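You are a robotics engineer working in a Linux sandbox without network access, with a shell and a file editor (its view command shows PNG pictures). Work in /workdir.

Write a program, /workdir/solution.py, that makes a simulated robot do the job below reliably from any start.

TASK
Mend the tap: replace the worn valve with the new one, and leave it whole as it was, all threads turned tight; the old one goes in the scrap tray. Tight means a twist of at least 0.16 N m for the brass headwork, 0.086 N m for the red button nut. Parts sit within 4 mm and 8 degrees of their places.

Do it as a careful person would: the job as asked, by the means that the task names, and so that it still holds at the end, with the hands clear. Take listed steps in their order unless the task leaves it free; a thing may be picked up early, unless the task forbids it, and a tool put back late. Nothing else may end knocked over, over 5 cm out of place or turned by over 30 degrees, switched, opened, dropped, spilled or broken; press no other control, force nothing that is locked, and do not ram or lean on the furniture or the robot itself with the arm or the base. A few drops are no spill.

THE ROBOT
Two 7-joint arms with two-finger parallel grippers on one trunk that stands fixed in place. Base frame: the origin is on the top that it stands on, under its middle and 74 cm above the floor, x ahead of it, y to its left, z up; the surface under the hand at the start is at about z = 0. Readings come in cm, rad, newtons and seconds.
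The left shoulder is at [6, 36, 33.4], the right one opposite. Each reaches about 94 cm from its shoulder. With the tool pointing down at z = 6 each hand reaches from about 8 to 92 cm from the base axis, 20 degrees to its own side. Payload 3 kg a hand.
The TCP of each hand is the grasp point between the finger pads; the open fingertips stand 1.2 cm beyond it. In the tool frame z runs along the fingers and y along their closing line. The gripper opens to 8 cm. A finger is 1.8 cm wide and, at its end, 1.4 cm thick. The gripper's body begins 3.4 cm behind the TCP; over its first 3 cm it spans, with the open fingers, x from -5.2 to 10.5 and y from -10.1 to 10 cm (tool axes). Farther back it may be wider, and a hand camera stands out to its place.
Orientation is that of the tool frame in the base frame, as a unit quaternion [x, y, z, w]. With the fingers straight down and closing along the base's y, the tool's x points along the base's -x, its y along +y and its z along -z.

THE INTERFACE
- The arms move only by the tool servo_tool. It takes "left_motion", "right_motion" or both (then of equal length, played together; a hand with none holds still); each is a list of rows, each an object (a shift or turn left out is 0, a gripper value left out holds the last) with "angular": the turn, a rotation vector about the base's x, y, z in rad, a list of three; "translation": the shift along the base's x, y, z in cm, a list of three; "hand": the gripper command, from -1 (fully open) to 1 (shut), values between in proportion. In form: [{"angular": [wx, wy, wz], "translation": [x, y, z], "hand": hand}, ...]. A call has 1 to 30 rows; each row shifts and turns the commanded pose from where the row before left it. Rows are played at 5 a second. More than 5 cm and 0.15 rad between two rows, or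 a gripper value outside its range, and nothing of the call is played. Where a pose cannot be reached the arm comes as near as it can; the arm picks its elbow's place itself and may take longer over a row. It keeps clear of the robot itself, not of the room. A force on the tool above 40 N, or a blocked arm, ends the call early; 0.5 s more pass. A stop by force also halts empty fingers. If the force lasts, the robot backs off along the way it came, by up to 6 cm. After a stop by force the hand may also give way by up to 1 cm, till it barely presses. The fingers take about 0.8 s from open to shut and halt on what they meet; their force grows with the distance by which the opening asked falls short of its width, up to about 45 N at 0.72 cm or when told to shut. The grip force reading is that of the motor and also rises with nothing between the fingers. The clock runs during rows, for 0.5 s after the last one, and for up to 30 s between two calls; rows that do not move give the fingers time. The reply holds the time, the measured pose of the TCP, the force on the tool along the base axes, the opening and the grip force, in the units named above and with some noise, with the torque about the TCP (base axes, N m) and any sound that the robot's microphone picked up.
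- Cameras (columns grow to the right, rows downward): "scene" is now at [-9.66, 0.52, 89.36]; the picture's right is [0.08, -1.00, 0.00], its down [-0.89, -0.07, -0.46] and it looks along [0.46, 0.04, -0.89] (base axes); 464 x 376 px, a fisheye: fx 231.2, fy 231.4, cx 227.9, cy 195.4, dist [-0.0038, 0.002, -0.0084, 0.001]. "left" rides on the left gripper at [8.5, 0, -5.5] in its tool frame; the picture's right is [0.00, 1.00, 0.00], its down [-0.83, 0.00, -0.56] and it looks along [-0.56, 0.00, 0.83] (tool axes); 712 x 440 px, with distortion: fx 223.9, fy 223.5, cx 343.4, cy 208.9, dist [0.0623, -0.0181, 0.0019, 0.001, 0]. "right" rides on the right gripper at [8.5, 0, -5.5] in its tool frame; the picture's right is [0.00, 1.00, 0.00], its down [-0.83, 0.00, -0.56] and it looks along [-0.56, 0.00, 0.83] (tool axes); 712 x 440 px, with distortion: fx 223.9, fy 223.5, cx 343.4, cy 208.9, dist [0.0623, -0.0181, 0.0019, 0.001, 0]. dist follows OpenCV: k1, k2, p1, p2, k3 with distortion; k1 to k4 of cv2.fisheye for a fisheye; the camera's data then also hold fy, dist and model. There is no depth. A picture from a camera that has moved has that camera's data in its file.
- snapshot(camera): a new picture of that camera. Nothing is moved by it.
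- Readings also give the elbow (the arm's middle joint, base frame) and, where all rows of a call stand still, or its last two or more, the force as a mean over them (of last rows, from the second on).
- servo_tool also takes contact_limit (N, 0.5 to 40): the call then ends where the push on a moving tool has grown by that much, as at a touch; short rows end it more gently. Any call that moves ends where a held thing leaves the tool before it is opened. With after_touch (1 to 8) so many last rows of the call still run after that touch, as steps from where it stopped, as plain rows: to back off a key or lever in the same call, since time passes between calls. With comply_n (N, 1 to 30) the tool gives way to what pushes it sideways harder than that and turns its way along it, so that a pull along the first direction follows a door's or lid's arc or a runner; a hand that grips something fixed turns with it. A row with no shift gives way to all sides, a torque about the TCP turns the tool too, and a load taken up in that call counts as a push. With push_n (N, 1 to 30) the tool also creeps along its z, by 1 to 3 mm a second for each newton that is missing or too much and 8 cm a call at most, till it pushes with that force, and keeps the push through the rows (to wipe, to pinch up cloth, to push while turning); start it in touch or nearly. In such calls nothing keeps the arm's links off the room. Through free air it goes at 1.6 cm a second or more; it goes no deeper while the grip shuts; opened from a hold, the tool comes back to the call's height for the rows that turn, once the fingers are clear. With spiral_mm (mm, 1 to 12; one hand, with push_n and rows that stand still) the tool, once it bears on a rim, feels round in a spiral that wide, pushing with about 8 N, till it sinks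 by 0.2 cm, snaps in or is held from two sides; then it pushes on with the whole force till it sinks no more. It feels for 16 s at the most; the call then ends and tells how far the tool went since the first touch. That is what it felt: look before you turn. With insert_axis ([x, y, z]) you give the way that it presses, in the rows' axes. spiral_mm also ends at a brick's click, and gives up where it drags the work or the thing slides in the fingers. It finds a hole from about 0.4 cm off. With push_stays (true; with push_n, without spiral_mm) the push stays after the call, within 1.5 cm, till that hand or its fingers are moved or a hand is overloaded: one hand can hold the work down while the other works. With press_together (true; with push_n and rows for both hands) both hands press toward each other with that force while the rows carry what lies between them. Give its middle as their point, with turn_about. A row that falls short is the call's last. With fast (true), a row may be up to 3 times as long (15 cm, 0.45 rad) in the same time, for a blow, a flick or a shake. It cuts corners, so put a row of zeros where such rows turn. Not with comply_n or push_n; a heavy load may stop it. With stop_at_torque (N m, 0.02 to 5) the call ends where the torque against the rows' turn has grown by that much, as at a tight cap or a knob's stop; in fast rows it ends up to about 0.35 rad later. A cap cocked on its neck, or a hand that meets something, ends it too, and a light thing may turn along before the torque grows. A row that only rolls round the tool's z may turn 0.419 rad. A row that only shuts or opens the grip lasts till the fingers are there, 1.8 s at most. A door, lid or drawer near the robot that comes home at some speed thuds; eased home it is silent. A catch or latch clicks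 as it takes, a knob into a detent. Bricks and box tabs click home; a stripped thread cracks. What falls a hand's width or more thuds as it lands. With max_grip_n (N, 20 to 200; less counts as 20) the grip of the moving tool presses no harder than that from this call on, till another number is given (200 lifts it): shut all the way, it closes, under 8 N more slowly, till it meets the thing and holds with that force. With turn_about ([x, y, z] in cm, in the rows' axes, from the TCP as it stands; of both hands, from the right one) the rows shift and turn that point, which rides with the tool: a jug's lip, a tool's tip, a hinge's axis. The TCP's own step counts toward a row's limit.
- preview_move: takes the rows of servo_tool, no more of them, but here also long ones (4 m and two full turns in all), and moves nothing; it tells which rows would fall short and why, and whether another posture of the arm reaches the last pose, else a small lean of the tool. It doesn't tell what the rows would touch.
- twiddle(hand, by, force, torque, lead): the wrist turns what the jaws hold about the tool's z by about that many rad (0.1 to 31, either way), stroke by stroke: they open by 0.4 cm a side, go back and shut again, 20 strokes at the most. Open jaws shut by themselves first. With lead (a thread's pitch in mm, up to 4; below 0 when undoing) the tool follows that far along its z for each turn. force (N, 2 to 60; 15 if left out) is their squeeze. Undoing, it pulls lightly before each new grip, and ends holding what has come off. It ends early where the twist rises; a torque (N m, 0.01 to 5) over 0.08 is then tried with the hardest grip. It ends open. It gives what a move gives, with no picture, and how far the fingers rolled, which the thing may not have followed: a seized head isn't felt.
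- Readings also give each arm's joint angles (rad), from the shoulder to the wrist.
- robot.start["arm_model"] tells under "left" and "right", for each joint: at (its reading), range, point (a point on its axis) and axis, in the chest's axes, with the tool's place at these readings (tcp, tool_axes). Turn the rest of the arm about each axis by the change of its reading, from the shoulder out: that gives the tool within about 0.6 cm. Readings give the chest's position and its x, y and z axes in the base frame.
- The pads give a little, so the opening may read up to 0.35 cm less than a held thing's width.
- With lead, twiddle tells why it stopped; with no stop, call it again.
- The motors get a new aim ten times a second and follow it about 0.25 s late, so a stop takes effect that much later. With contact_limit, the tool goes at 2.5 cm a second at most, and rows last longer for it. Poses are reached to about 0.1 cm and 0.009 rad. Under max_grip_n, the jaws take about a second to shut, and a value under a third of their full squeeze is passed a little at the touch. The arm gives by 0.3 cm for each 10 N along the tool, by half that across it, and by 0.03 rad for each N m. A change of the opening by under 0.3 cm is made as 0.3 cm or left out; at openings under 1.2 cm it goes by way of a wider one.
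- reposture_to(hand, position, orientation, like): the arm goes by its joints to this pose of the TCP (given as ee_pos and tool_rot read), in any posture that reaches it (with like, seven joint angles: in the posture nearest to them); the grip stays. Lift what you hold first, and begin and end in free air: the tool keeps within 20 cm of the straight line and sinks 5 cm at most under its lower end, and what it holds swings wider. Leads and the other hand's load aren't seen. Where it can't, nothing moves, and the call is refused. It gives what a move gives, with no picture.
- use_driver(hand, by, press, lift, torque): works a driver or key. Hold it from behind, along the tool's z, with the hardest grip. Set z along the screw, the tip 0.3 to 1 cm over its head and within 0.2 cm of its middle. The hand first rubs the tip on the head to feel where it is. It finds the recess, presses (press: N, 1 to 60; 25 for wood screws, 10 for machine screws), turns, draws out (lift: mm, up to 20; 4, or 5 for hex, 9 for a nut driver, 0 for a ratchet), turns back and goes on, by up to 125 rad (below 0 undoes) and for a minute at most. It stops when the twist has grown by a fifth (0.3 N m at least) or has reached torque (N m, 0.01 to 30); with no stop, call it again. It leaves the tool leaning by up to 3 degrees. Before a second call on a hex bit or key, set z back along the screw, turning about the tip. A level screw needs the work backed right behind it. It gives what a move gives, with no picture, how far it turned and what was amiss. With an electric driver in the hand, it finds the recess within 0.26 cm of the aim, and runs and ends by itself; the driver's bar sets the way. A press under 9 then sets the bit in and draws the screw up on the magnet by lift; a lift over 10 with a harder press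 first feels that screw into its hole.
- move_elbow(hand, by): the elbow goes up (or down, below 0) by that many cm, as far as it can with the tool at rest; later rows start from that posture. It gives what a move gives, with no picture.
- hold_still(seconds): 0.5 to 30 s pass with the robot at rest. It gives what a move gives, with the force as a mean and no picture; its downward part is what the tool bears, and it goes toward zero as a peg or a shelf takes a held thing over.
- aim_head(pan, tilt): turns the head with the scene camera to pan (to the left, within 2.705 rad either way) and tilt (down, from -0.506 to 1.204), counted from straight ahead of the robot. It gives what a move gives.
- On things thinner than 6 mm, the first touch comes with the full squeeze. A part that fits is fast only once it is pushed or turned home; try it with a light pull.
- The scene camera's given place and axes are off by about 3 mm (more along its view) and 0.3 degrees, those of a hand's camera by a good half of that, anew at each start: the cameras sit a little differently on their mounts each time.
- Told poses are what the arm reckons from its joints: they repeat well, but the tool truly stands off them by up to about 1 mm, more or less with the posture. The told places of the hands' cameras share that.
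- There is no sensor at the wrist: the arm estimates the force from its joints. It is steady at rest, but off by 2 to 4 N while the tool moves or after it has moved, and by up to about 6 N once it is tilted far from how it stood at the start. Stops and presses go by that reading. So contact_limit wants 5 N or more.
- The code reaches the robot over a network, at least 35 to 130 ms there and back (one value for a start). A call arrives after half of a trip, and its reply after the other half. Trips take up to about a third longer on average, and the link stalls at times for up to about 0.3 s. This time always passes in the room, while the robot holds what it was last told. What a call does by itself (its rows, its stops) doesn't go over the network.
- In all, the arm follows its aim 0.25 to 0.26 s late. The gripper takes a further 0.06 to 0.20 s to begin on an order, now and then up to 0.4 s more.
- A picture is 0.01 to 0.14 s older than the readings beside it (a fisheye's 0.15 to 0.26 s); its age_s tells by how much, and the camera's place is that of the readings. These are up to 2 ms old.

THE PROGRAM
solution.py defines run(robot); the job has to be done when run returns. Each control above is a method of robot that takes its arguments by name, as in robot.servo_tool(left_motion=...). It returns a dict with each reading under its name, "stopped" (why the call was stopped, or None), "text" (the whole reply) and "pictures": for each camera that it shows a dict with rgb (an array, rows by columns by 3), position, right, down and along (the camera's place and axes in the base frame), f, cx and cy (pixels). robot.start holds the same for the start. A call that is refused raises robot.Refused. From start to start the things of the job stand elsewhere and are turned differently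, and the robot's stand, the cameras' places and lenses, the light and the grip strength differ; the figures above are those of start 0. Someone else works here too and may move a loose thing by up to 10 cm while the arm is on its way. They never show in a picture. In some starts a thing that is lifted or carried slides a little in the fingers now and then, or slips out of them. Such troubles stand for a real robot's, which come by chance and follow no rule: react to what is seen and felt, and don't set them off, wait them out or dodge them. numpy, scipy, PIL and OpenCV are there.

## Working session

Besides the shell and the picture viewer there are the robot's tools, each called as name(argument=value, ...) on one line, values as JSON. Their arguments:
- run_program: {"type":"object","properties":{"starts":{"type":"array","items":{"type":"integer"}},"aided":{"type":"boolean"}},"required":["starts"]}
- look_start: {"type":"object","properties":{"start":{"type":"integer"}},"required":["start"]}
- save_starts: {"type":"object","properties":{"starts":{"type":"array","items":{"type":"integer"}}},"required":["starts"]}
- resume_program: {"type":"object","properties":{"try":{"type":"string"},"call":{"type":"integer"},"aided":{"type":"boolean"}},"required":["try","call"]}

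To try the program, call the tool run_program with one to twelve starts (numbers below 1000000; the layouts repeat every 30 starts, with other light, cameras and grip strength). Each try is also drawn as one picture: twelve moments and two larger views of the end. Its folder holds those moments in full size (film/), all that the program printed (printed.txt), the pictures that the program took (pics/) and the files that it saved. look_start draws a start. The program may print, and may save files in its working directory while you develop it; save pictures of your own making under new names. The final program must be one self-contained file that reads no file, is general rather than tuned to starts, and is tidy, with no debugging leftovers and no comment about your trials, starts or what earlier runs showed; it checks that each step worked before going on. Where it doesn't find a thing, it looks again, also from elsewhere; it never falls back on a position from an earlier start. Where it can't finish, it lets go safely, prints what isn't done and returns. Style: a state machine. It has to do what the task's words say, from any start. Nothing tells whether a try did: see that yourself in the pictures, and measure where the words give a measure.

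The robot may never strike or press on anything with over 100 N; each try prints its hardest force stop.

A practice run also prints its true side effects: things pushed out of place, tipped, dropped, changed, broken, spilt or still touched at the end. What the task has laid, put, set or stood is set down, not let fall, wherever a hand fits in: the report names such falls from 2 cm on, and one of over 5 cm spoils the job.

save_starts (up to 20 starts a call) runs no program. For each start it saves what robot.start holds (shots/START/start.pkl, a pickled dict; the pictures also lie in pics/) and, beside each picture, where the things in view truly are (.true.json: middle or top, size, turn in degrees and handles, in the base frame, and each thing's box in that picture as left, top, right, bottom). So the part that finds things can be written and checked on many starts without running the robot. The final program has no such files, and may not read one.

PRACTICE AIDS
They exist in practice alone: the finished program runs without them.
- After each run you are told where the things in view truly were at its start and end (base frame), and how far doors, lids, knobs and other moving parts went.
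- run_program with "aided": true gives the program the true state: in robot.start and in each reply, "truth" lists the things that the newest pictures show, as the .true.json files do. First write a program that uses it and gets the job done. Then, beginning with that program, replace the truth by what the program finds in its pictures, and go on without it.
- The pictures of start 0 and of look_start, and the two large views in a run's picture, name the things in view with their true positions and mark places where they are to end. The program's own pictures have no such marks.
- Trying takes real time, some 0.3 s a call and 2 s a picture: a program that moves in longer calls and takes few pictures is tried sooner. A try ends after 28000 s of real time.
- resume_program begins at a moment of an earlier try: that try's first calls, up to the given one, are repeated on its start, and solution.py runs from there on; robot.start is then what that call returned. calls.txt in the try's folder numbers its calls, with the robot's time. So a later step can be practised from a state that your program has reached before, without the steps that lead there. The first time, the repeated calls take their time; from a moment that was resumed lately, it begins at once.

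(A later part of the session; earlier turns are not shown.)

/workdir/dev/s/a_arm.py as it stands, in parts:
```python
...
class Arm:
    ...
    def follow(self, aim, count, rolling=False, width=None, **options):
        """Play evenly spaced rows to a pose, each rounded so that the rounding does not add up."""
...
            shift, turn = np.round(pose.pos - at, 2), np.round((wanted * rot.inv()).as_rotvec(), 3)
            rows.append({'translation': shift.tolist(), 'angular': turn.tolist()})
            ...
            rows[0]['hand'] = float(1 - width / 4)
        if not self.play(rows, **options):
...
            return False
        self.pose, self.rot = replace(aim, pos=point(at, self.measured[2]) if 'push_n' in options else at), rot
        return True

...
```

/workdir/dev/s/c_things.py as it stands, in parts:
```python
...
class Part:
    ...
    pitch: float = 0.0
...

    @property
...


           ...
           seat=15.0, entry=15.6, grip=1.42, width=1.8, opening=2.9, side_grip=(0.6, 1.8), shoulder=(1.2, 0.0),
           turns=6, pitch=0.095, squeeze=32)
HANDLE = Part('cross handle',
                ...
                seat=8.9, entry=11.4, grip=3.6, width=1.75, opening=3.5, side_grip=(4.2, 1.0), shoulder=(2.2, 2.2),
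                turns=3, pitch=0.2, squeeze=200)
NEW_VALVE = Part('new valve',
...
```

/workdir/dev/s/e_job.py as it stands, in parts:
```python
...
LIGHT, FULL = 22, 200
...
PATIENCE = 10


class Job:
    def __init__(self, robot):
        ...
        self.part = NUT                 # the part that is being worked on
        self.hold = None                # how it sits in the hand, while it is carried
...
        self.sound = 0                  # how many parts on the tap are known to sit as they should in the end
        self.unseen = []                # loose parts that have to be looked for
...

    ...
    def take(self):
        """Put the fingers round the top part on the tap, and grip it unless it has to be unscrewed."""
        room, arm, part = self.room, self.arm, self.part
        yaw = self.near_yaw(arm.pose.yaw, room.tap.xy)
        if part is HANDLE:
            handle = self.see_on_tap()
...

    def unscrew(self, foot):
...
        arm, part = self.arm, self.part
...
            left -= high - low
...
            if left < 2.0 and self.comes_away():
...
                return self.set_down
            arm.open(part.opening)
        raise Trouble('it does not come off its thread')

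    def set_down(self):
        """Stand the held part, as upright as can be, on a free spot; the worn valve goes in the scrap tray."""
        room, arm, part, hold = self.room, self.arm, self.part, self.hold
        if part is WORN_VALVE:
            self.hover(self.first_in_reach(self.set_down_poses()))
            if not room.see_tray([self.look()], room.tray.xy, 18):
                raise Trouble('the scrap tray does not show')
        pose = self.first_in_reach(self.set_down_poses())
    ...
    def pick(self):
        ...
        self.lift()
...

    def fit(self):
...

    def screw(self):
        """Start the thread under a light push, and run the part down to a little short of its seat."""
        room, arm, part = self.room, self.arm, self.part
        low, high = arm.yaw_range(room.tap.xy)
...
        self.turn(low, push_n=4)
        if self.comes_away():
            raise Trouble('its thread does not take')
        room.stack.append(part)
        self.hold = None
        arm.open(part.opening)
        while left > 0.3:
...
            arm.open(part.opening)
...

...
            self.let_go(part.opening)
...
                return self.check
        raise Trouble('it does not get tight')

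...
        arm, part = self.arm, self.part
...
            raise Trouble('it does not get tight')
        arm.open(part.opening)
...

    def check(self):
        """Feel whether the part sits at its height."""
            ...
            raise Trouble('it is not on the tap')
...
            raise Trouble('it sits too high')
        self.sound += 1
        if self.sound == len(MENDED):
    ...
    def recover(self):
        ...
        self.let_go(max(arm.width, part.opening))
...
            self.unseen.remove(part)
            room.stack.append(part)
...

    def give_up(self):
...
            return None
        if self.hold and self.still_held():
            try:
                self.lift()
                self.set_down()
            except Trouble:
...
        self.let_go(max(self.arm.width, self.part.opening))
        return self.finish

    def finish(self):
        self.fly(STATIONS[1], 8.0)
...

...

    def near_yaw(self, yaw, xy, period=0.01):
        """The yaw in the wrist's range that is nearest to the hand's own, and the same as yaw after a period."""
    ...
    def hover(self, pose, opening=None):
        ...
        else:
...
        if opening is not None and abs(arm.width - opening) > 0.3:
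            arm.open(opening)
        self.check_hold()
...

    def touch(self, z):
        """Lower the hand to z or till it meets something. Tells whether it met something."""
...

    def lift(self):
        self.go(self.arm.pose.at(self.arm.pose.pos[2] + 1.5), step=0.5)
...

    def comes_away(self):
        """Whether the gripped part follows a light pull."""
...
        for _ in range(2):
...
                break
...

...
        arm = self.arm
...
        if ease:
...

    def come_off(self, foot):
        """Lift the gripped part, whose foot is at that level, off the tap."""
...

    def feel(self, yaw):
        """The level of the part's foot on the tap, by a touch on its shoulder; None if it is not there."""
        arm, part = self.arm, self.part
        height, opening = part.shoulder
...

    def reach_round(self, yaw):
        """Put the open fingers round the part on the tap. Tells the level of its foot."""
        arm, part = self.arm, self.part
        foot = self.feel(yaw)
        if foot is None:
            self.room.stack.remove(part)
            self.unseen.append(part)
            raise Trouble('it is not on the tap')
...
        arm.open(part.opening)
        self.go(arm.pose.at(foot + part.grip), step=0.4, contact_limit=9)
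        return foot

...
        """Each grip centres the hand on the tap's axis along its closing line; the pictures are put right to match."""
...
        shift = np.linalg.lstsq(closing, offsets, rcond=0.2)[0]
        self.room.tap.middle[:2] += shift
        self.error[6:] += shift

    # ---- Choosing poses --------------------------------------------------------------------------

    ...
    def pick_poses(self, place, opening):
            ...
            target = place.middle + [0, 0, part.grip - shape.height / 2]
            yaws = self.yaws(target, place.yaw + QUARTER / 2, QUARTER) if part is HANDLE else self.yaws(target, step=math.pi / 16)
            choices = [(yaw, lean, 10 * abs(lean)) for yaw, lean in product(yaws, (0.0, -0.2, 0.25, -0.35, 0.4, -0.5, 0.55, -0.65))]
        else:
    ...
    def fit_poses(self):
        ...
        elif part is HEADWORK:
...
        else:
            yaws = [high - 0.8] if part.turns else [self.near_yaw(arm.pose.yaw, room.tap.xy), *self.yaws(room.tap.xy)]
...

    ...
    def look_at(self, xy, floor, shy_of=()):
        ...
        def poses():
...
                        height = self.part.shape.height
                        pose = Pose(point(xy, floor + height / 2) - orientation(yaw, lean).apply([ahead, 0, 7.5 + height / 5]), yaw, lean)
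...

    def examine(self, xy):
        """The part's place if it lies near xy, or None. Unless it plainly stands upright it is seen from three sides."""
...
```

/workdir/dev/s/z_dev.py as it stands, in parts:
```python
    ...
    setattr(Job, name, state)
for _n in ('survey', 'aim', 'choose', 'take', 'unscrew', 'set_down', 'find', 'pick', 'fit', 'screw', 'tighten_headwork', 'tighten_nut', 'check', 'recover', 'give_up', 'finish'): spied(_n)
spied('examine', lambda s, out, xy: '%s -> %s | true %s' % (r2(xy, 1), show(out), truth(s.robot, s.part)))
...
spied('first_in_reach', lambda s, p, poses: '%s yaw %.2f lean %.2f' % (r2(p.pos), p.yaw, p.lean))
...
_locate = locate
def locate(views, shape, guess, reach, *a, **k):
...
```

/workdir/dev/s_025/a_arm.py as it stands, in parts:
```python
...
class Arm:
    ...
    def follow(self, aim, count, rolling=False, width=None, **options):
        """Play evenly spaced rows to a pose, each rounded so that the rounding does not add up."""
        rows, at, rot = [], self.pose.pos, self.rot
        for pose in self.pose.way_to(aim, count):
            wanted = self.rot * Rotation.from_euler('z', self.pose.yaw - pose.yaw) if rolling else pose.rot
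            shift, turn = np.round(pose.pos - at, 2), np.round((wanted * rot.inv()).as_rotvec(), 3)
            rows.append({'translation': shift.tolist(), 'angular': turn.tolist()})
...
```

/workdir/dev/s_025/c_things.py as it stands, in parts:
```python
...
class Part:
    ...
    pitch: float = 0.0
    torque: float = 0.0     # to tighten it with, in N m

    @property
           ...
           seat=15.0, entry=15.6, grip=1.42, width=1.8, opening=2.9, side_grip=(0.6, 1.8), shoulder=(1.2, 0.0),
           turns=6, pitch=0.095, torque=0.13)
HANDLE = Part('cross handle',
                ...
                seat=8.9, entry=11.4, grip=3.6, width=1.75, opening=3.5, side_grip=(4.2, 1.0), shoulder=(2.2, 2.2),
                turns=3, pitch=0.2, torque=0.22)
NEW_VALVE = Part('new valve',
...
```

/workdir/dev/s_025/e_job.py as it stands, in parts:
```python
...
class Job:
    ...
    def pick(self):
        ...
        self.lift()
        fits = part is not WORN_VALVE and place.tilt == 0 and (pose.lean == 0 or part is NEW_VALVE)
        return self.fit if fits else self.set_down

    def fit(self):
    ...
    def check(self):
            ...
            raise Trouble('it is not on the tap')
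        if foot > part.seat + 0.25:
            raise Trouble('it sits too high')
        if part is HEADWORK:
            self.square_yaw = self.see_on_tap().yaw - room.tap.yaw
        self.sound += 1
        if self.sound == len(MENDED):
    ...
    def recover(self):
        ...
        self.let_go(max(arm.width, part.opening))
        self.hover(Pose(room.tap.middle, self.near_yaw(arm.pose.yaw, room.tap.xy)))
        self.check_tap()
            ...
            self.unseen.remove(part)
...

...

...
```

```bash
cd /workdir; cp -r dev/s dev/s_025; python3 - <<'EOF'
import re
def sub(path, old, new, count=1):
    s=open(path).read()
    assert s.count(old)>=1, (path, old[:60])
    assert count!=1 or s.count(old)==1, ('many', old[:60])
    open(path,'w').write(s.replace(old,new))
def between(path, start, end, new):
    s=open(path).read(); i=s.index(start); j=s.index(end,i)
    open(path,'w').write(s[:i]+new+s[j:])
A='dev/s/a_arm.py'; C='dev/s/c_things.py'; E='dev/s/e_job.py'

sub(A, """        rows, at, rot = [], self.pose.pos, self.rot
        for pose in self.pose.way_to(aim, count):
            wanted = self.rot * Rotation.from_euler('z', self.pose.yaw - pose.yaw) if rolling else pose.rot
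""", """        start, start_rot = self.pose, self.rot
        rows, at, rot = [], start.pos, start_rot
        for pose in start.way_to(aim, count):
            wanted = start_rot * Rotation.from_euler('z', start.yaw - pose.yaw) if rolling else pose.rot
""")
sub(A, """        if not self.play(rows, **options):
            return False
""", """        if not self.play(rows, **options):
            if 'contact_limit' in options:
                self.pose, self.rot = start.at(self.measured[2]), start_rot
            return False
""")

sub(C, "    torque: float = 0.0     # to tighten it with, in N m\n", "    squeeze: float = 0.0    # the grip to screw it in with, in N: the fingers slip well above the twist called for\n")
sub(C, "torque=0.13)", "squeeze=32)")
sub(C, "torque=0.22)", "squeeze=200)")

between(E, "    def unscrew(self, foot):", "    def set_down(self):", '''    def unscrew(self, foot):
        """Undo the part stroke by stroke till it comes away."""
        arm, part = self.arm, self.part
        low, high = arm.yaw_range(self.room.tap.xy)
        left = TURN * part.turns * np.clip((part.mouth - foot) / (part.mouth - part.seat), 0, 1)
        self.grips = []
        for count in range(2 * math.ceil(TURN * part.turns / (high - low))):
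            self.stroke(low, high, FULL, rise=part.pitch * np.clip(left, 0, high - low) / TURN, ease=0.0 if count else 0.6)
            left -= high - low
            level = arm.measured[2]
            if left < 2.0 and self.comes_away():
                self.come_off(part.mouth + arm.measured[2] - level)
                return self.set_down
            arm.open(part.opening)
        raise Trouble('it does not come off its thread')

''')

sub(E, """        fits = part is not WORN_VALVE and place.tilt == 0 and (pose.lean == 0 or part is NEW_VALVE)
        return self.fit if fits else self.set_down
""", """        return self.fit if part is not WORN_VALVE and place.tilt == pose.lean == 0 else self.set_down
""")
sub(E, """        room, arm, part, hold = self.room, self.arm, self.part, self.hold
        self.hover(self.first_in_reach(self.fit_poses()))
        self.check_tap()
        pose = self.first_in_reach(self.fit_poses())
""", """        room, arm, part = self.room, self.arm, self.part
        pose = self.first_in_reach(self.fit_poses())
""")

between(E, "    def screw(self):", "    def check(self):", '''    def screw(self):
        """Start the thread under a light push, and run the part down to a little short of its seat."""
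        room, arm, part = self.room, self.arm, self.part
        low, high = arm.yaw_range(room.tap.xy)
        left = TURN * part.turns - (arm.pose.yaw - low) - 0.7
        self.turn(low, push_n=4)
        if self.comes_away():
            raise Trouble('its thread does not take')
        room.stack.append(part)
        self.hold, self.grips = None, []
        arm.open(part.opening)
        while left > 0.3:
            angle = min(left, high - low)
            self.stroke(high, high - angle, part.squeeze, rise=-part.pitch * angle / TURN)
            arm.open(part.opening)
            left -= angle
        return self.tighten_nut if part is NUT else self.tighten_headwork

    def tighten_headwork(self):
        """Turn the headwork with the hardest grip till pictures show that it follows no more."""
        room, part, yaws = self.room, self.part, []
        middle = float(np.mean(self.arm.yaw_range(room.tap.xy)))
        for _ in range(3 * part.turns):
            self.reach_round(middle + 0.8)
            self.stroke(middle + 0.8, middle - 0.8, part.squeeze, ease=1.6)
            self.let_go(part.opening)
            yaws.append(self.see_on_tap().yaw)
            if len(yaws) > 1 and abs(wrap(yaws[-1] - yaws[-2], math.pi)) < 0.05:
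                self.square_yaw = yaws[-1] - room.tap.yaw
                return self.check
        raise Trouble('it does not get tight')

    def tighten_nut(self):
        """Turn the nut till the wrist feels more than the twist called for, then firm it up."""
        arm, part = self.arm, self.part
        middle = float(np.mean(arm.yaw_range(self.room.tap.xy)))
        self.reach_round(middle)
        arm.use(self.robot.twiddle, by=2 * TURN, force=part.squeeze, torque=1.5 * NUT_TWIST)
        if 'twist' not in (arm.reading['stopped'] or ''):
            raise Trouble('it does not get tight')
        arm.open(part.opening)
        self.stroke(middle, middle - 0.8, part.squeeze, ease=0.8)
        self.let_go(part.opening)
        return self.check

''')
sub(E, """        if foot > part.seat + 0.25:
            raise Trouble('it sits too high')
        if part is HEADWORK:
            self.square_yaw = self.see_on_tap().yaw - room.tap.yaw
""", """        if foot > part.seat + 0.17:
            raise Trouble('it sits too high')
""")
sub(E, """        self.hover(Pose(room.tap.middle, self.near_yaw(arm.pose.yaw, room.tap.xy)))
        self.check_tap()
        if fell_on_tap and self.feel(arm.pose.yaw) is not None:
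""", """        if fell_on_tap and self.feel(self.near_yaw(arm.pose.yaw, room.tap.xy)) is not None:
""")
between(E, "    def give_up(self):", "    def finish(self):", '''    def give_up(self):
        """Put down what is held, if need be right where the hand is, and get clear."""
        if not self.room.tray:
            return None
        if self.hold and self.still_held():
            try:
                self.lift()
                self.set_down()
            except Trouble:
                self.touch(TIP + 0.2)
        self.let_go(max(self.arm.width, self.part.opening))
        return self.finish

''')
sub(E, """        else:
            self.go(pose.at(max(arm.pose.pos[2], pose.pos[2])), width=opening)
        if opening""", """        else:
            self.go(pose.at(max(arm.pose.pos[2], pose.pos[2])))
        self.settle(arm.pose)
        if opening""")
sub(E, "    def near_yaw(self", '''    def settle(self, pose):
        """In free air: bring the hand to the pose as it is measured, not just as it was told."""
        if distance(self.arm.measured, self.arm.pose.pos) > 0.13:
            self.arm.adopt()
        if distance(self.arm.pose.pos, pose.pos) > 0.03:
            self.go(pose)

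    def near_yaw(self''')
between(E, "    def touch(self, z):", "    def lift(self):", '''    def touch(self, z):
        """Lower the hand to z or till it meets something. Tells whether it met something."""
        pose = self.arm.pose
        return z < pose.pos[2] - 0.02 and not self.arm.move(pose.at(z), step=0.15, contact_limit=6)

''')
between(E, "    def comes_away(self):", "    def come_off(self", '''    def comes_away(self):
        """Whether the gripped part follows a light pull."""
        arm, before = self.arm, self.arm.measured[2]
        for _ in range(2):
            arm.move(arm.pose.at(before + 0.7), step=0.1, contact_limit=8)
            if not 0.12 < arm.measured[2] - before < 0.45:
                break
        return arm.measured[2] - before > 0.35

    def stroke(self, start, end, force, rise=0.0, ease=0.0):
        """With the open fingers round the part on the tap: grip it at one yaw and turn it to another,
        at first slowly by the angle ease."""
        arm = self.arm
        if abs(arm.pose.yaw - start) > 0.01:
            self.turn(start)
        self.settle(replace(arm.pose, pos=point(self.room.tap.xy, arm.pose.pos[2])))
        self.grip(self.part.width, force)
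        self.grips.append(Pose(arm.measured, start))
        if ease:
            self.turn(start + math.copysign(ease, end - start), step=0.1)
        if abs(arm.pose.yaw - end) > 0.01:
            self.turn(end, rise=rise)
        self.grips.append(Pose(arm.measured, end))
        self.centre_tap()

''')
between(E, "    def feel(self, yaw):", "    # ---- Choosing poses", '''    def feel(self, yaw):
        """The level of the part's foot on the tap, by a touch on its shoulder; None if it is not there."""
        arm, part = self.arm, self.part
        height, opening = part.shoulder
        over_foot = height + TIP + 0.08
        above = Pose(point(self.room.tap.xy, part.entry + over_foot + 0.3), yaw)
        self.hover(above, opening)
        met = not arm.move(above.at(part.seat + over_foot + 0.5), step=0.4, contact_limit=7)
        return arm.measured[2] - over_foot if met or self.touch(part.seat + over_foot - 0.6) else None

    def reach_round(self, yaw):
        """Put the open fingers round the part on the tap. Tells the level of its foot."""
        arm, part = self.arm, self.part
        foot = self.feel(yaw)
        if foot is None:
            self.room.stack.remove(part)
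            self.unseen.append(part)
            raise Trouble('it is not on the tap')
        foot = part.seat if foot < part.seat + 0.06 else foot
        self.go(arm.pose.at(arm.pose.pos[2] + 0.2))
        arm.open(part.opening)
        self.go(arm.pose.at(foot + part.grip), step=0.4, contact_limit=9)
        return foot

    def centre_tap(self):
        """Each grip centres the hand on the tap's axis along its closing line; the pictures are put right to match."""
        closing = np.array([heading(grip.yaw + QUARTER) for grip in self.grips])
        offsets = [line @ (grip.pos[:2] - self.room.tap.xy) for line, grip in zip(closing, self.grips)]
        shift = np.linalg.lstsq(closing, offsets, rcond=0.2)[0]
        self.room.tap.middle[:2] += shift
        self.error[6:] += shift

''')
sub(E, "        self.grips = []\n        for count", "        for count")
sub(E, "        self.hold, self.grips = None, []\n", "        self.hold = None\n")
sub(E, "        self.sound = 0  ", "        self.grips = []                 # the measured poses in which the hand has held a part that is fast on the tap\n        self.sound = 0  ")
between(E, "    def check_tap(self):", "    def examine(self, xy):", "")
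sub(E, "PATIENCE = 10\n", "NUT_TWIST = 0.086\nPATIENCE = 10\n")
sub(E, "self.yaws(target, step=math.pi / 8)", "self.yaws(target, step=math.pi / 16)")
sub(E, "(0.0, -0.2, -0.35, -0.5, -0.65))]", "(0.0, -0.2, 0.25, -0.35, 0.4, -0.5, 0.55, -0.65))]")
sub(E, """            for lean, ahead in [(0.0, 6.0), (0.0, 0.0), (-0.3, 0.0), (-0.6, 0.0)][bool(shy_of):]:
                for yaw in self.yaws(xy, self.arm.pose.yaw, math.pi / 6):
                    if all(abs(wrap(yaw - other)) > 1.8 for other in shy_of):
""", """            for lean, ahead in [(0.0, 6.0), (0.0, 0.0), (0.4, 6.0), (-0.3, 0.0), (0.6, 8.0), (-0.6, 0.0)][bool(shy_of):]:
                for yaw in self.yaws(xy, self.arm.pose.yaw, math.pi / 8):
                    if all(abs(wrap(yaw - other)) > 1.5 for other in shy_of):
""")
sub(E, "yaws = [high - 0.2 - (high - 0.2 - room.tap.yaw - self.handle_yaw + hold.spin) % QUARTER]", "yaws = [high - 0.2 - (high - 0.1 - room.tap.yaw - self.handle_yaw + hold.spin) % QUARTER]")
sub(E, "return [hold.pose(room.tap.xy, part.mouth, yaw, arm.pose.lean) for yaw in yaws]", "return [hold.pose(room.tap.xy, part.mouth, yaw, 0.0) for yaw in yaws]")

Z='dev/s/z_dev.py'
sub(Z, "'screw', 'tighten', 'check'", "'screw', 'tighten_headwork', 'tighten_nut', 'check'")
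between(Z, "spied('check_tap'", "_locate = locate", "")
sub(Z, "_locate = locate", """_centre = Job.centre_tap
def centre(s):
    _centre(s); log('      centre', r2(s.room.tap.xy), r2(s.error[6:]))
Job.centre_tap = centre
_screw = Job.screw
def screw(s):
    s.look(); log('   contact', truth(s.robot, s.part), 'wanted', round(math.degrees(s.room.tap.yaw + s.handle_yaw)), 'axis', r2(s.room.tap.xy)); return _screw(s)
Job.screw = screw
_locate = locate""")
EOF
dev/mk2.sh z_dev.py; sed -n '/def take/,/def unscrew/p' dev/s/e_job.py
```

```text
1380 /workdir/solution.py
    def take(self):
        """Put the fingers round the top part on the tap, and grip it unless it has to be unscrewed."""
        room, arm, part = self.room, self.arm, self.part
        yaw = self.near_yaw(arm.pose.yaw, room.tap.xy)
        if part is HANDLE:
            handle = self.see_on_tap()
            if self.handle_yaw is None:
                self.handle_yaw = handle.yaw - room.tap.yaw
            yaw = self.near_yaw(handle.yaw + QUARTER / 2, room.tap.xy, QUARTER)
        elif part.turns:
            yaw = arm.yaw_range(room.tap.xy)[0]
        foot = self.reach_round(yaw)
        if part.turns:
            return lambda: self.unscrew(foot)
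        self.grip(part.width)
        self.come_off(foot)
        return self.set_down

    def unscrew(self, foot):
```

run_program(starts=[44,32,35,36,53,56,59,41], aided=true)

```text
start 44: the program ran to its end; ended at 849 s after 629 calls; force stops 1, the hardest at 40 N; side effects: none; picture: runs/029_start44/film.png
truly, at the start (base frame, cm): pillar tap middle [27.9, 20.2, 4.8], turned -66.0 degrees; bell cover middle [29.3, 20.8, 11.0], turned -66.0 degrees; black spindle collar middle [29.3, 20.8, 13.1], turned -66.0 degrees; cross handle middle [29.3, 20.8, 14.4], turned -66.0 degrees; red button nut middle [29.3, 20.8, 15.6], turned -66.0 degrees; scrap top [23.1, -11.4, 0.4], turned -102.0 degrees; tap leaflet middle [42.5, 58.7, 13.3], turned -91.0 degrees; orange t-shirt middle [54.3, 18.9, 3.6], its own corners (two of the hem, then the upper outer ends) [[46.4, 18.5, 0.5], [53.6, 19.3, 0.5], [59.2, 9.1, 0.5], [48.8, 26.6, 0.5]], the middle of its top edge [62.7, 16.6, 0.9], 21% lying open; white washing tub middle [54.0, 18.0, 4.5], turned -90.0 degrees; spares board middle [22.0, 42.0, 0.5], turned -90.0 degrees
truly, at the end (base frame, cm): pillar tap middle [27.9, 20.2, 4.8], turned -66.0 degrees; bell cover middle [29.4, 20.8, 11.0], turned -77.0 degrees; black spindle collar middle [29.3, 20.8, 13.1], turned -67.0 degrees; cross handle middle [29.3, 20.8, 14.4], turned -87.0 degrees; red button nut middle [29.3, 20.8, 15.6], turned -153.0 degrees; worn valve middle [24.4, -10.1, 2.1], turned -68.0 degrees; scrap top [23.0, -11.4, 0.4], turned -102.0 degrees; tap leaflet middle [42.5, 58.7, 13.3], turned -91.0 degrees; scrap tray middle [23.0, -11.4, 1.3], turned -102.0 degrees
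red button nut: stopped in row 4 (right hand): the held thing left the tool; the commanded pose is now the measured one
The tap is mended and the worn valve is in the scrap tray.

start 32: the program ran to its end; ended at 806 s after 572 calls; force stops 0; side effects: none; picture: runs/029_start32/film.png
truly, at the start (base frame, cm): pillar tap middle [23.0, 9.9, 4.8], turned -115.0 degrees; bell cover middle [24.3, 9.3, 11.0], turned -115.0 degrees; cross handle middle [24.3, 9.3, 14.4], turned -115.0 degrees; scrap top [31.6, -13.3, 0.4], turned -73.0 degrees; orange t-shirt middle [59.3, 18.9, 3.6], its own corners (two of the hem, then the upper outer ends) [[51.4, 18.5, 0.5], [58.6, 19.3, 0.5], [64.2, 9.1, 0.5], [53.8, 26.6, 0.5]], the middle of its top edge [67.7, 16.6, 0.9], 21% lying open; tap leaflet middle [49.2, 55.8, 13.3], turned -92.0 degrees; white washing tub middle [59.0, 18.0, 4.5], turned -90.0 degrees
truly, at the end (base frame, cm): pillar tap middle [23.0, 9.9, 4.8], turned -115.0 degrees; bell cover middle [24.3, 9.4, 11.0], turned -112.0 degrees; black spindle collar middle [24.4, 9.3, 13.1], turned -128.0 degrees; cross handle middle [24.4, 9.3, 14.4], turned -120.0 degrees; red button nut middle [24.3, 9.3, 15.6], turned 146.0 degrees; worn valve middle [32.9, -12.3, 2.1], turned -115.0 degrees; scrap top [31.6, -13.3, 0.4], turned -73.0 degrees; scrap tray middle [31.6, -13.3, 1.3], turned -73.0 degrees; tap leaflet middle [49.2, 55.8, 13.3], turned -92.0 degrees
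brass headwork: it has slipped out of the fingers
The tap is mended and the worn valve is in the scrap tray.

start 35: the program ran to its end; ended at 770 s after 581 calls; force stops 0; side effects: none; picture: runs/029_start35/film.png
truly, at the start (base frame, cm): pillar tap middle [22.3, 16.0, 4.8], turned -70.0 degrees; bell cover middle [23.7, 16.6, 11.0], turned -70.0 degrees; cross handle middle [23.7, 16.6, 14.4], turned -70.0 degrees; scrap top [26.4, -18.3, 0.4], turned -87.0 degrees; tap leaflet middle [43.4, 51.0, 13.3], turned -89.0 degrees; orange t-shirt middle [54.3, 13.9, 3.6], its own corners (two of the hem, then the upper outer ends) [[46.4, 13.5, 0.5], [53.6, 14.3, 0.5], [59.2, 4.1, 0.5], [48.8, 21.6, 0.5]], the middle of its top edge [62.7, 11.6, 0.9], 21% lying open; white washing tub middle [54.0, 13.0, 4.5], turned -90.0 degrees
truly, at the end (base frame, cm): pillar tap middle [22.3, 16.0, 4.8], turned -70.0 degrees; bell cover middle [23.7, 16.6, 11.0], turned -71.0 degrees; black spindle collar middle [23.8, 16.6, 13.1], turned -99.0 degrees; cross handle middle [23.7, 16.6, 14.4], turned -71.0 degrees; worn valve middle [28.6, -16.6, 2.1], turned 140.0 degrees; scrap top [26.4, -18.3, 0.4], turned -87.0 degrees; scrap tray middle [26.4, -18.3, 1.3], turned -87.0 degrees; tap leaflet middle [43.4, 51.0, 13.3], turned -89.0 degrees
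The tap is mended and the worn valve is in the scrap tray.

start 36: the program ran to its end; ended at 832 s after 556 calls; force stops 0; side effects: none; picture: runs/029_start36/film.png
truly, at the start (base frame, cm): pillar tap middle [17.2, 16.4, 4.8], turned -108.0 degrees; new valve middle [22.0, 32.0, 2.6], turned -90.0 degrees; bell cover middle [18.7, 15.9, 11.0], turned -108.0 degrees; black spindle collar middle [18.7, 15.9, 13.1], turned -108.0 degrees; cross handle middle [18.7, 15.9, 14.4], turned -108.0 degrees; red button nut middle [18.7, 15.9, 15.6], turned -108.0 degrees; scrap top [27.0, -19.7, 0.4], turned -60.0 degrees; orange t-shirt middle [54.3, 8.9, 3.6], its own corners (two of the hem, then the upper outer ends) [[46.4, 8.5, 0.5], [53.6, 9.3, 0.5], [59.2, -0.9, 0.5], [48.8, 16.6, 0.5]], the middle of its top edge [62.7, 6.6, 0.9], 21% lying open; white washing tub middle [54.0, 8.0, 4.5], turned -90.0 degrees; tap leaflet middle [43.8, 48.4, 13.3], turned -86.0 degrees
truly, at the end (base frame, cm): pillar tap middle [17.2, 16.4, 4.8], turned -108.0 degrees; new valve middle [18.7, 15.9, 9.8], turned -59.0 degrees; bell cover middle [18.6, 16.0, 11.0], turned -106.0 degrees; black spindle collar middle [18.7, 16.0, 13.1], turned -106.0 degrees; cross handle middle [18.7, 15.9, 14.4], turned -113.0 degrees; red button nut middle [18.7, 15.9, 15.6], turned -105.0 degrees; worn valve middle [28.5, -18.8, 2.1], turned -138.0 degrees; scrap top [27.0, -19.7, 0.4], turned -60.0 degrees; scrap tray middle [27.0, -19.7, 1.3], turned -60.0 degrees; tap leaflet middle [43.8, 48.4, 13.3], turned -86.0 degrees
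red button nut: it is not between the fingers
red button nut: looking for it
The tap is mended and the worn valve is in the scrap tray.

start 53: the program ran to its end; ended at 865 s after 1170 calls; force stops 0; side effects: none; picture: runs/029_start53/film.png
truly, at the start (base frame, cm): pillar tap middle [19.3, -6.5, 4.8], turned -71.0 degrees; bell cover middle [20.7, -6.0, 11.0], turned -71.0 degrees; black spindle collar middle [20.7, -6.0, 13.1], turned -71.0 degrees; cross handle middle [20.7, -6.0, 14.4], turned -71.0 degrees; red button nut middle [20.7, -6.0, 15.6], turned -71.0 degrees; scrap top [21.8, -27.6, 0.4], turned -86.0 degrees; orange t-shirt middle [49.3, 3.9, 3.6], its own corners (two of the hem, then the upper outer ends) [[41.4, 3.5, 0.5], [48.6, 4.3, 0.5], [54.2, -5.9, 0.5], [43.8, 11.6, 0.5]], the middle of its top edge [57.7, 1.6, 0.9], 21% lying open; white washing tub middle [49.0, 3.0, 4.5], turned -90.0 degrees; scrap tray middle [21.8, -27.6, 1.3], turned -86.0 degrees
truly, at the end (base frame, cm): pillar tap middle [19.3, -6.5, 4.8], turned -71.0 degrees; bell cover middle [20.7, -6.0, 11.0], turned -68.0 degrees; cross handle middle [20.8, -6.1, 14.4], turned -91.0 degrees; worn valve middle [24.1, -26.6, 2.1], turned 173.0 degrees; scrap top [21.8, -27.6, 0.4], turned -86.0 degrees; tap leaflet middle [38.3, 41.2, 13.3], turned -94.0 degrees; scrap tray middle [21.8, -27.6, 1.3], turned -86.0 degrees; orange t-shirt middle [49.3, 3.9, 3.6], its own corners (two of the hem, then the upper outer ends) [[41.4, 3.5, 0.5], [48.6, 4.3, 0.5], [54.2, -5.9, 0.5], [43.8, 11.6, 0.5]], the middle of its top edge [57.7, 1.6, 0.9], 21% lying open; white washing tub middle [49.0, 3.0, 4.5], turned -90.0 degrees
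The tap is mended and the worn valve is in the scrap tray.

start 56: the program ran to its end; ended at 845 s after 556 calls; force stops 0; side effects: none; picture: runs/029_start56/film.png
truly, at the start (base frame, cm): pillar tap middle [29.9, 10.3, 4.8], turned -123.0 degrees; bell cover middle [31.2, 9.5, 11.0], turned -123.0 degrees; cross handle middle [31.2, 9.5, 14.4], turned -123.0 degrees; scrap top [34.9, -9.7, 0.4], turned -67.0 degrees; tap leaflet middle [53.8, 58.5, 13.3], turned -89.0 degrees; orange t-shirt middle [64.3, 18.9, 3.6], its own corners (two of the hem, then the upper outer ends) [[56.4, 18.5, 0.5], [63.6, 19.3, 0.5], [69.2, 9.1, 0.5], [58.8, 26.6, 0.5]], the middle of its top edge [72.7, 16.6, 0.9], 21% lying open; white washing tub middle [64.0, 18.0, 4.5], turned -90.0 degrees; spares board middle [32.3, 40.4, 0.5], turned -90.0 degrees
truly, at the end (base frame, cm): pillar tap middle [29.9, 10.3, 4.8], turned -123.0 degrees; bell cover middle [31.3, 9.4, 11.0], turned -124.0 degrees; black spindle collar middle [31.2, 9.5, 13.1], turned -121.0 degrees; cross handle middle [31.2, 9.4, 14.4], turned -131.0 degrees; red button nut middle [31.2, 9.5, 15.6], turned -148.0 degrees; worn valve middle [36.1, -8.8, 2.1], turned -123.0 degrees; scrap top [34.9, -9.7, 0.4], turned -67.0 degrees; scrap tray middle [34.9, -9.7, 1.3], turned -67.0 degrees; tap leaflet middle [53.8, 58.5, 13.3], turned -89.0 degrees
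brass headwork: its thread does not take
brass headwork: stopped in row 3 (right hand): the held thing left the tool; the commanded pose is now the measured one
The tap is mended and the worn valve is in the scrap tray.

start 59: the program ran to its end; ended at 764 s after 462 calls; force stops 0; side effects: none; picture: runs/029_start59/film.png
truly, at the start (base frame, cm): pillar tap middle [35.1, 15.0, 4.8], turned -59.0 degrees; bell cover middle [36.4, 15.8, 11.0], turned -59.0 degrees; black spindle collar middle [36.4, 15.8, 13.1], turned -59.0 degrees; cross handle middle [36.4, 15.8, 14.4], turned -59.0 degrees; red button nut middle [36.4, 15.8, 15.6], turned -59.0 degrees; scrap top [27.6, -14.9, 0.4], turned -56.0 degrees; tap leaflet middle [47.7, 52.0, 13.3], turned -92.0 degrees; spares board middle [27.3, 35.5, 0.5], turned -96.0 degrees
truly, at the end (base frame, cm): pillar tap middle [35.1, 15.0, 4.8], turned -59.0 degrees; bell cover middle [36.4, 15.8, 11.0], turned -59.0 degrees; black spindle collar middle [36.4, 15.8, 13.1], turned -60.0 degrees; cross handle middle [36.4, 15.8, 14.4], turned -64.0 degrees; red button nut middle [36.4, 15.8, 15.6], turned -63.0 degrees; worn valve middle [29.0, -13.9, 2.1], turned -59.0 degrees; scrap top [27.6, -14.9, 0.4], turned -56.0 degrees; scrap tray middle [27.6, -14.9, 1.3], turned -56.0 degrees; tap leaflet middle [47.7, 52.0, 13.3], turned -92.0 degrees
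The tap is mended and the worn valve is in the scrap tray.

start 41: the program ran to its end; ended at 779 s after 544 calls; force stops 0; side effects: none; picture: runs/029_start41/film.png
truly, at the start (base frame, cm): pillar tap middle [25.5, 23.6, 4.8], turned -119.0 degrees; new valve middle [27.5, 41.2, 2.6], turned -92.0 degrees; bell cover middle [26.8, 22.9, 11.0], turned -119.0 degrees; black spindle collar middle [26.8, 22.9, 13.1], turned -119.0 degrees; cross handle middle [26.8, 22.9, 14.4], turned -119.0 degrees; red button nut middle [26.8, 22.9, 15.6], turned -119.0 degrees; scrap top [29.1, -13.9, 0.4], turned -110.0 degrees; orange t-shirt middle [59.3, 18.9, 3.6], its own corners (two of the hem, then the upper outer ends) [[51.4, 18.5, 0.5], [58.6, 19.3, 0.5], [64.2, 9.1, 0.5], [53.8, 26.6, 0.5]], the middle of its top edge [67.7, 16.6, 0.9], 21% lying open; white washing tub middle [59.0, 18.0, 4.5], turned -90.0 degrees; tap leaflet middle [49.1, 56.9, 13.3], turned -86.0 degrees; spares board middle [27.5, 41.2, 0.5], turned -92.0 degrees
truly, at the end (base frame, cm): pillar tap middle [25.5, 23.6, 4.8], turned -119.0 degrees; new valve middle [26.7, 22.8, 9.8], turned -149.0 degrees; bell cover middle [26.8, 22.9, 11.0], turned -109.0 degrees; black spindle collar middle [26.8, 22.9, 13.1], turned -22.0 degrees; cross handle middle [26.8, 22.9, 14.4], turned -122.0 degrees; red button nut middle [26.8, 22.9, 15.6], turned 118.0 degrees; worn valve middle [30.5, -13.0, 2.1], turned -88.0 degrees; scrap top [29.1, -13.9, 0.4], turned -110.0 degrees; scrap tray middle [29.1, -13.9, 1.3], turned -110.0 degrees; tap leaflet middle [49.1, 56.9, 13.3], turned -86.0 degrees
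spindle collar: stopped in row 10 (right hand): the held thing left the tool; the commanded pose is now the measured one
new valve: the hand cannot get there
The tap is mended and the worn valve is in the scrap tray.
```

```bash
cd /workdir; for d in runs/029_*; do echo == $d; grep "TROUBLE in\|^END\|contact \|Error" $d/log.txt | grep -v "^      " | cut -c1-170 | head -30; done
```

```text
== runs/029_start32
   TROUBLE in unscrew : it has slipped out of the fingers
   contact [24.3, 9.3, 12.8] yaw -117.0 tilt 0 wanted 65 axis [24.31, 9.29]
   contact [24.3, 9.3, 16.1] yaw 124.0 tilt 0 wanted 65 axis [24.31, 9.29]
END 805.5 troubles {'brass headwork': 1}
== runs/029_start35
   contact [23.7, 16.6, 12.8] yaw 21.0 tilt 0 wanted 20 axis [23.78, 16.56]
   contact [23.7, 16.6, 16.1] yaw -14.0 tilt 0 wanted 20 axis [23.77, 16.56]
END 770.2 troubles {}
== runs/029_start36
   contact [18.7, 15.9, 12.8] yaw 158.0 tilt 0 wanted 72 axis [18.68, 15.91]
   TROUBLE in pick : it is not between the fingers
   contact [18.7, 15.9, 16.1] yaw -128.0 tilt 0 wanted 72 axis [18.68, 15.91]
END 831.5 troubles {'red button nut': 1}
== runs/029_start41
   TROUBLE in set_down : stopped in row 10 (right hand): the held thing left the tool; the commanded pose is now the measured one
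   TROUBLE in first_in_reach : the hand cannot get there
   TROUBLE in fit : the hand cannot get there
   contact [26.8, 22.9, 12.8] yaw 61.0 tilt 0 wanted 61 axis [26.78, 22.85]
   contact [26.8, 22.9, 16.1] yaw 97.0 tilt 0 wanted 61 axis [26.78, 22.85]
END 779.0 troubles {'spindle collar': 1, 'new valve': 1}
== runs/029_start44
   contact [29.3, 20.8, 12.8] yaw 4.0 tilt 0 wanted 24 axis [29.3, 20.75]
   TROUBLE in fit : stopped in row 4 (right hand): the held thing left the tool; the commanded pose is now the measured one
   contact [29.3, 20.8, 16.1] yaw -179.0 tilt 0 wanted 24 axis [29.3, 20.75]
END 849.0 troubles {'red button nut': 1}
== runs/029_start53
   contact [20.7, -6.0, 12.8] yaw 0.0 tilt 0 wanted 19 axis [20.75, -6.04]
   contact [20.7, -6.0, 16.1] yaw -95.0 tilt 0 wanted 19 axis [20.75, -6.05]
END 865.2 troubles {}
== runs/029_start56
   contact [31.2, 9.5, 12.8] yaw -128.0 tilt 0 wanted 57 axis [31.23, 9.46]
   TROUBLE in screw : its thread does not take
   TROUBLE in recover : stopped in row 3 (right hand): the held thing left the tool; the commanded pose is now the measured one
   contact [31.2, 9.5, 12.8] yaw -39.0 tilt 0 wanted 57 axis [31.23, 9.47]
   contact [31.2, 9.4, 16.1] yaw -176.0 tilt 0 wanted 57 axis [31.23, 9.46]
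END 844.6 troubles {'brass headwork': 2}
== runs/029_start59
   contact [36.4, 15.8, 12.8] yaw 18.0 tilt 0 wanted 31 axis [36.42, 15.76]
   contact [36.4, 15.8, 16.1] yaw -80.0 tilt 0 wanted 31 axis [36.42, 15.76]
END 763.5 troubles {}
```

```bash
cd /workdir; ctx(){ grep -n -B$3 -A$4 "$2" runs/029_start$1/log.txt | cut -d- -f2- | cut -c1-210; }; echo == 32; ctx 32 "TROUBLE in unscrew" 14 14; echo == 56; ctx 56 "TROUBLE in screw" 10 16
```

```text
== 32
      .  252.4 servo 13   [24.32, 9.36, 12.82] F [1.3, 1.7, -1.7] T 0.04 w 1.71 q [-0.2, 0.8, 1.3, 2.4, -1.0, 0.9, -2.5] 
      centre [24.3, 9.29] [-0.11, -0.05]
      .  253.4 servo 1 [0.125]  [24.26, 9.28, 12.82] F [-0.4, 0.7, -0.8] T 0.04 w 3.51 q [-0.2, 0.8, 1.3, 2.4, -1.0, 0.9, -2.5] 
      .  256.6 servo 13   [24.3, 9.29, 12.82] F [-1.3, -0.2, 0.3] T 0.16 w 3.51 q [0.6, 0.2, 0.6, 2.4, -0.2, 0.5, 1.9] 
      .  257.9 servo 1 [1.0] {'max_grip_n': 200} [24.32, 9.27, 12.82] F [-0.6, -0.2, 0.1] T 0.11 w 1.74 q [0.6, 0.2, 0.6, 2.4, -0.2, 0.5, 1.9] 
      .  261.1 servo 13   [24.33, 9.29, 12.99] F [-1.1, -1.1, -0.7] T -0.04 w 1.71 q [-0.2, 0.8, 1.3, 2.4, -1.0, 0.9, -2.5] 
      centre [24.31, 9.29] [-0.11, -0.05]
      .  262.1 servo 1 [0.125]  [24.34, 9.29, 12.99] F [-0.5, -0.6, -0.8] T -0.05 w 3.51 q [-0.2, 0.8, 1.3, 2.4, -1.0, 0.9, -2.5] 
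      .  265.2 servo 13   [24.3, 9.28, 13.04] F [-0.8, -1.0, 0.1] T -0.05 w 3.51 q [0.6, 0.2, 0.6, 2.4, -0.2, 0.5, 1.9] 
      .  266.5 servo 1 [1.0] {'max_grip_n': 200} [24.28, 9.32, 12.99] F [0.1, 0.3, -0.7] T 0.01 w 1.65 q [0.6, 0.2, 0.6, 2.4, -0.2, 0.5, 1.9] 
      .  269.7 servo 13   [24.29, 9.34, 13.12] F [-0.6, -1.1, 0.1] T 0.0 w 1.65 q [-0.2, 0.8, 1.3, 2.4, -1.0, 0.9, -2.6] 
      centre [24.3, 9.29] [-0.11, -0.05]
      .  271.9 servo 8  {'contact_limit': 8} [24.24, 9.32, 13.89] F [-0.4, -0.1, -1.3] T 0.02 w 1.65 q [-0.2, 0.7, 1.3, 2.4, -1.0, 0.9, -2.6] 
      .  273.1 servo 3   [24.31, 9.29, 15.28] F [0.6, -0.2, -1.0] T -0.08 w 0.99 q [-0.2, 0.7, 1.4, 2.4, -1.0, 0.9, -2.6] 
191:   TROUBLE in unscrew : it has slipped out of the fingers
 273.1 RECOVER brass headwork previews 5 cpu 15
      .  273.9 servo 1   [24.32, 9.28, 15.28] F [0.2, 0.1, -3.8] T -0.04 w 0.99 q [-0.2, 0.8, 1.4, 2.4, -1.0, 0.9, -2.6] 
      .  275.1 servo 1 [0.125]  [24.31, 9.32, 15.36] F [-0.1, 0.2, -1.4] T -0.05 w 3.48 q [-0.2, 0.8, 1.4, 2.4, -1.0, 0.9, -2.6] 
      .  276.3 servo 3   [24.27, 9.29, 15.36] F [0.4, -1.0, -1.7] T 0.13 w 3.48 q [-0.2, 0.7, 1.4, 2.4, -0.9, 0.9, -2.3] 
      .  277.3 servo 1 [0.44999999999999996]  [24.27, 9.29, 15.35] F [0.3, -1.0, -1.8] T 0.13 w 2.19 q [-0.2, 0.7, 1.4, 2.4, -0.9, 0.9, -2.3] 
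      .  279.3 servo 7  {'contact_limit': 7} [24.23, 9.31, 12.91] F [-1.3, 0.3, 0.1] T 0.03 w 2.19 q [-0.1, 0.7, 1.3, 2.4, -1.0, 0.8, -2.3] 
      .  280.4 servo 8  {'contact_limit': 6} [24.24, 9.3, 12.9] F [-1.3, 0.0, 0.1] T -0.02 w 2.19 q [-0.1, 0.7, 1.3, 2.4, -1.0, 0.8, -2.3] stopped in row 2 (right hand): the force on the tool changed by as much
   feel foot-seat 0.52
      .  281.4 servo 2   [24.2, 9.25, 17.55] F [0.3, -1.3, -1.5] T -0.08 w 2.19 q [-0.3, 0.7, 1.5, 2.4, -0.9, 0.9, -2.3] 
      .  283.6 servo 8   [37.98, -10.02, 28.0] F [-0.6, -0.4, -1.2] T -0.02 w 2.19 q [-1.2, 0.9, 2.0, 2.5, -0.8, 1.2, -2.3] 
      .  288.1 repos 0  {'hand': 'right', 'position': [38.0, -10.000000000000002, 28.0], 'orientation': [-0.9708363534668679, -0.23974314335795907, 0.0, -0.0], 'like': [0.6823165548747481, 0.874, 0.0, 2.517, 0.
 288.1 TAKE brass headwork previews 5 cpu 15
      .  294.7 servo 30 [0.44999999999999996]  [25.11, 8.09, 18.32] F [0.0, -0.6, -0.2] T 0.02 w 2.19 q [0.5, 0.1, 0.7, 2.5, -0.1, 0.6, 1.5] 
      .  295.7 servo 2   [24.3, 9.33, 17.65] F [0.3, -0.2, -0.5] T -0.03 w 2.19 q [0.5, 0.1, 0.7, 2.4, -0.1, 0.6, 1.8] 
== 56
   first_in_reach [31.23, 9.46, 13.1] yaw 3.58 lean 0.00
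      .  429.3 servo 4   [57.17, -8.6, 16.1] F [2.1, 0.4, -3.0] T -0.07 w 1.8 q [-0.1, 0.4, 0.6, 2.1, -0.3, 0.7, -1.8] 
      .  431.8 servo 10   [31.15, 9.4, 16.08] F [1.4, 0.2, -1.3] T 0.12 w 1.8 q [0.1, 0.3, 1.0, 2.3, -0.4, 0.7, -2.2] 
      .  432.6 servo 1   [31.15, 9.39, 15.5] F [1.9, 0.8, -0.9] T -0.04 w 1.8 q [0.1, 0.3, 0.9, 2.3, -0.5, 0.7, -2.2] 
      .  437.0 servo 20  {'contact_limit': 6} [31.23, 9.44, 13.07] F [1.3, -0.2, 1.9] T 0.11 w 1.78 q [0.2, 0.4, 0.9, 2.3, -0.5, 0.6, -2.1] stopped in row 19 (right hand): the force on the tool changed by as mu
   contact [31.2, 9.5, 12.8] yaw -128.0 tilt 0 wanted 57 axis [31.23, 9.46]
 437.0 SCREW brass headwork previews 51 cpu 23
      .  440.6 servo 11  {'push_n': 4} [31.23, 9.45, 12.99] F [-1.7, 1.2, 2.7] T 0.14 w 1.78 q [0.9, 0.3, 0.2, 2.3, -0.1, 0.6, 1.8] 
      .  442.6 servo 7  {'contact_limit': 8} [31.23, 9.45, 13.25] F [2.1, 2.3, -6.2] T 0.02 w 1.76 q [0.9, 0.2, 0.2, 2.3, -0.1, 0.6, 1.8] 
      .  443.5 servo 1  {'contact_limit': 8} [31.24, 9.45, 13.35] F [1.3, 1.9, -5.3] T 0.04 w 1.71 q [0.9, 0.2, 0.2, 2.3, -0.1, 0.6, 1.8] 
328:   TROUBLE in screw : its thread does not take
 443.5 RECOVER brass headwork previews 51 cpu 23
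      .  444.5 servo 3   [31.24, 9.46, 14.74] F [2.1, 1.0, -0.3] T -0.01 w 1.05 q [0.9, 0.2, 0.2, 2.3, -0.1, 0.6, 1.8] stopped in row 3 (right hand): the held thing left the tool; the commanded pose is now the
   TROUBLE in recover : stopped in row 3 (right hand): the held thing left the tool; the commanded pose is now the measured one
 444.5 RECOVER brass headwork previews 51 cpu 23
      .  445.3 servo 1   [31.24, 9.46, 14.74] F [2.4, 1.5, -0.5] T -0.01 w 1.03 q [0.9, 0.2, 0.2, 2.3, -0.1, 0.6, 1.8] 
      .  446.2 servo 1 [0.125]  [31.24, 9.46, 14.73] F [2.5, 1.4, -0.5] T -0.03 w 3.54 q [0.9, 0.2, 0.2, 2.3, -0.1, 0.6, 1.8] 
      .  447.4 servo 3   [31.2, 9.47, 15.23] F [0.9, -0.7, -3.6] T -0.18 w 3.54 q [0.8, 0.2, 0.2, 2.3, -0.1, 0.6, 1.5] 
      .  448.8 servo 1 [0.44999999999999996]  [31.19, 9.44, 15.17] F [1.4, 0.6, -1.9] T 0.08 w 2.34 q [0.8, 0.2, 0.2, 2.3, -0.1, 0.6, 1.5] 
      .  450.6 servo 6  {'contact_limit': 7} [31.25, 9.48, 12.88] F [1.1, -0.8, -0.4] T 0.08 w 2.34 q [0.8, 0.3, 0.2, 2.3, -0.1, 0.6, 1.5] 
      .  451.6 servo 8  {'contact_limit': 6} [31.25, 9.48, 12.85] F [1.3, 0.0, 0.3] T 0.07 w 2.34 q [0.8, 0.3, 0.2, 2.3, -0.1, 0.6, 1.5] stopped in row 2 (right hand): the force on the tool changed by as much a
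   feel foot-seat 0.47
 451.6 TAKE brass headwork previews 51 cpu 23
      .  452.8 servo 3   [31.24, 9.43, 15.2] F [1.5, 0.4, -0.8] T -0.07 w 2.34 q [0.9, 0.2, 0.2, 2.3, -0.1, 0.6, 1.8] 
      .  454.6 servo 6  {'contact_limit': 7} [31.25, 9.49, 12.91] F [1.7, 0.2, 0.3] T 0.1 w 2.34 q [0.9, 0.3, 0.2, 2.3, -0.1, 0.6, 1.8] 
      .  455.9 servo 8  {'contact_limit': 6} [31.26, 9.51, 12.85] F [1.5, 0.2, 0.3] T 0.03 w 2.34 q [0.9, 0.3, 0.2, 2.3, -0.1, 0.6, 1.8] stopped in row 4 (right hand): the force on the tool changed by as much a
   feel foot-seat 0.47
```

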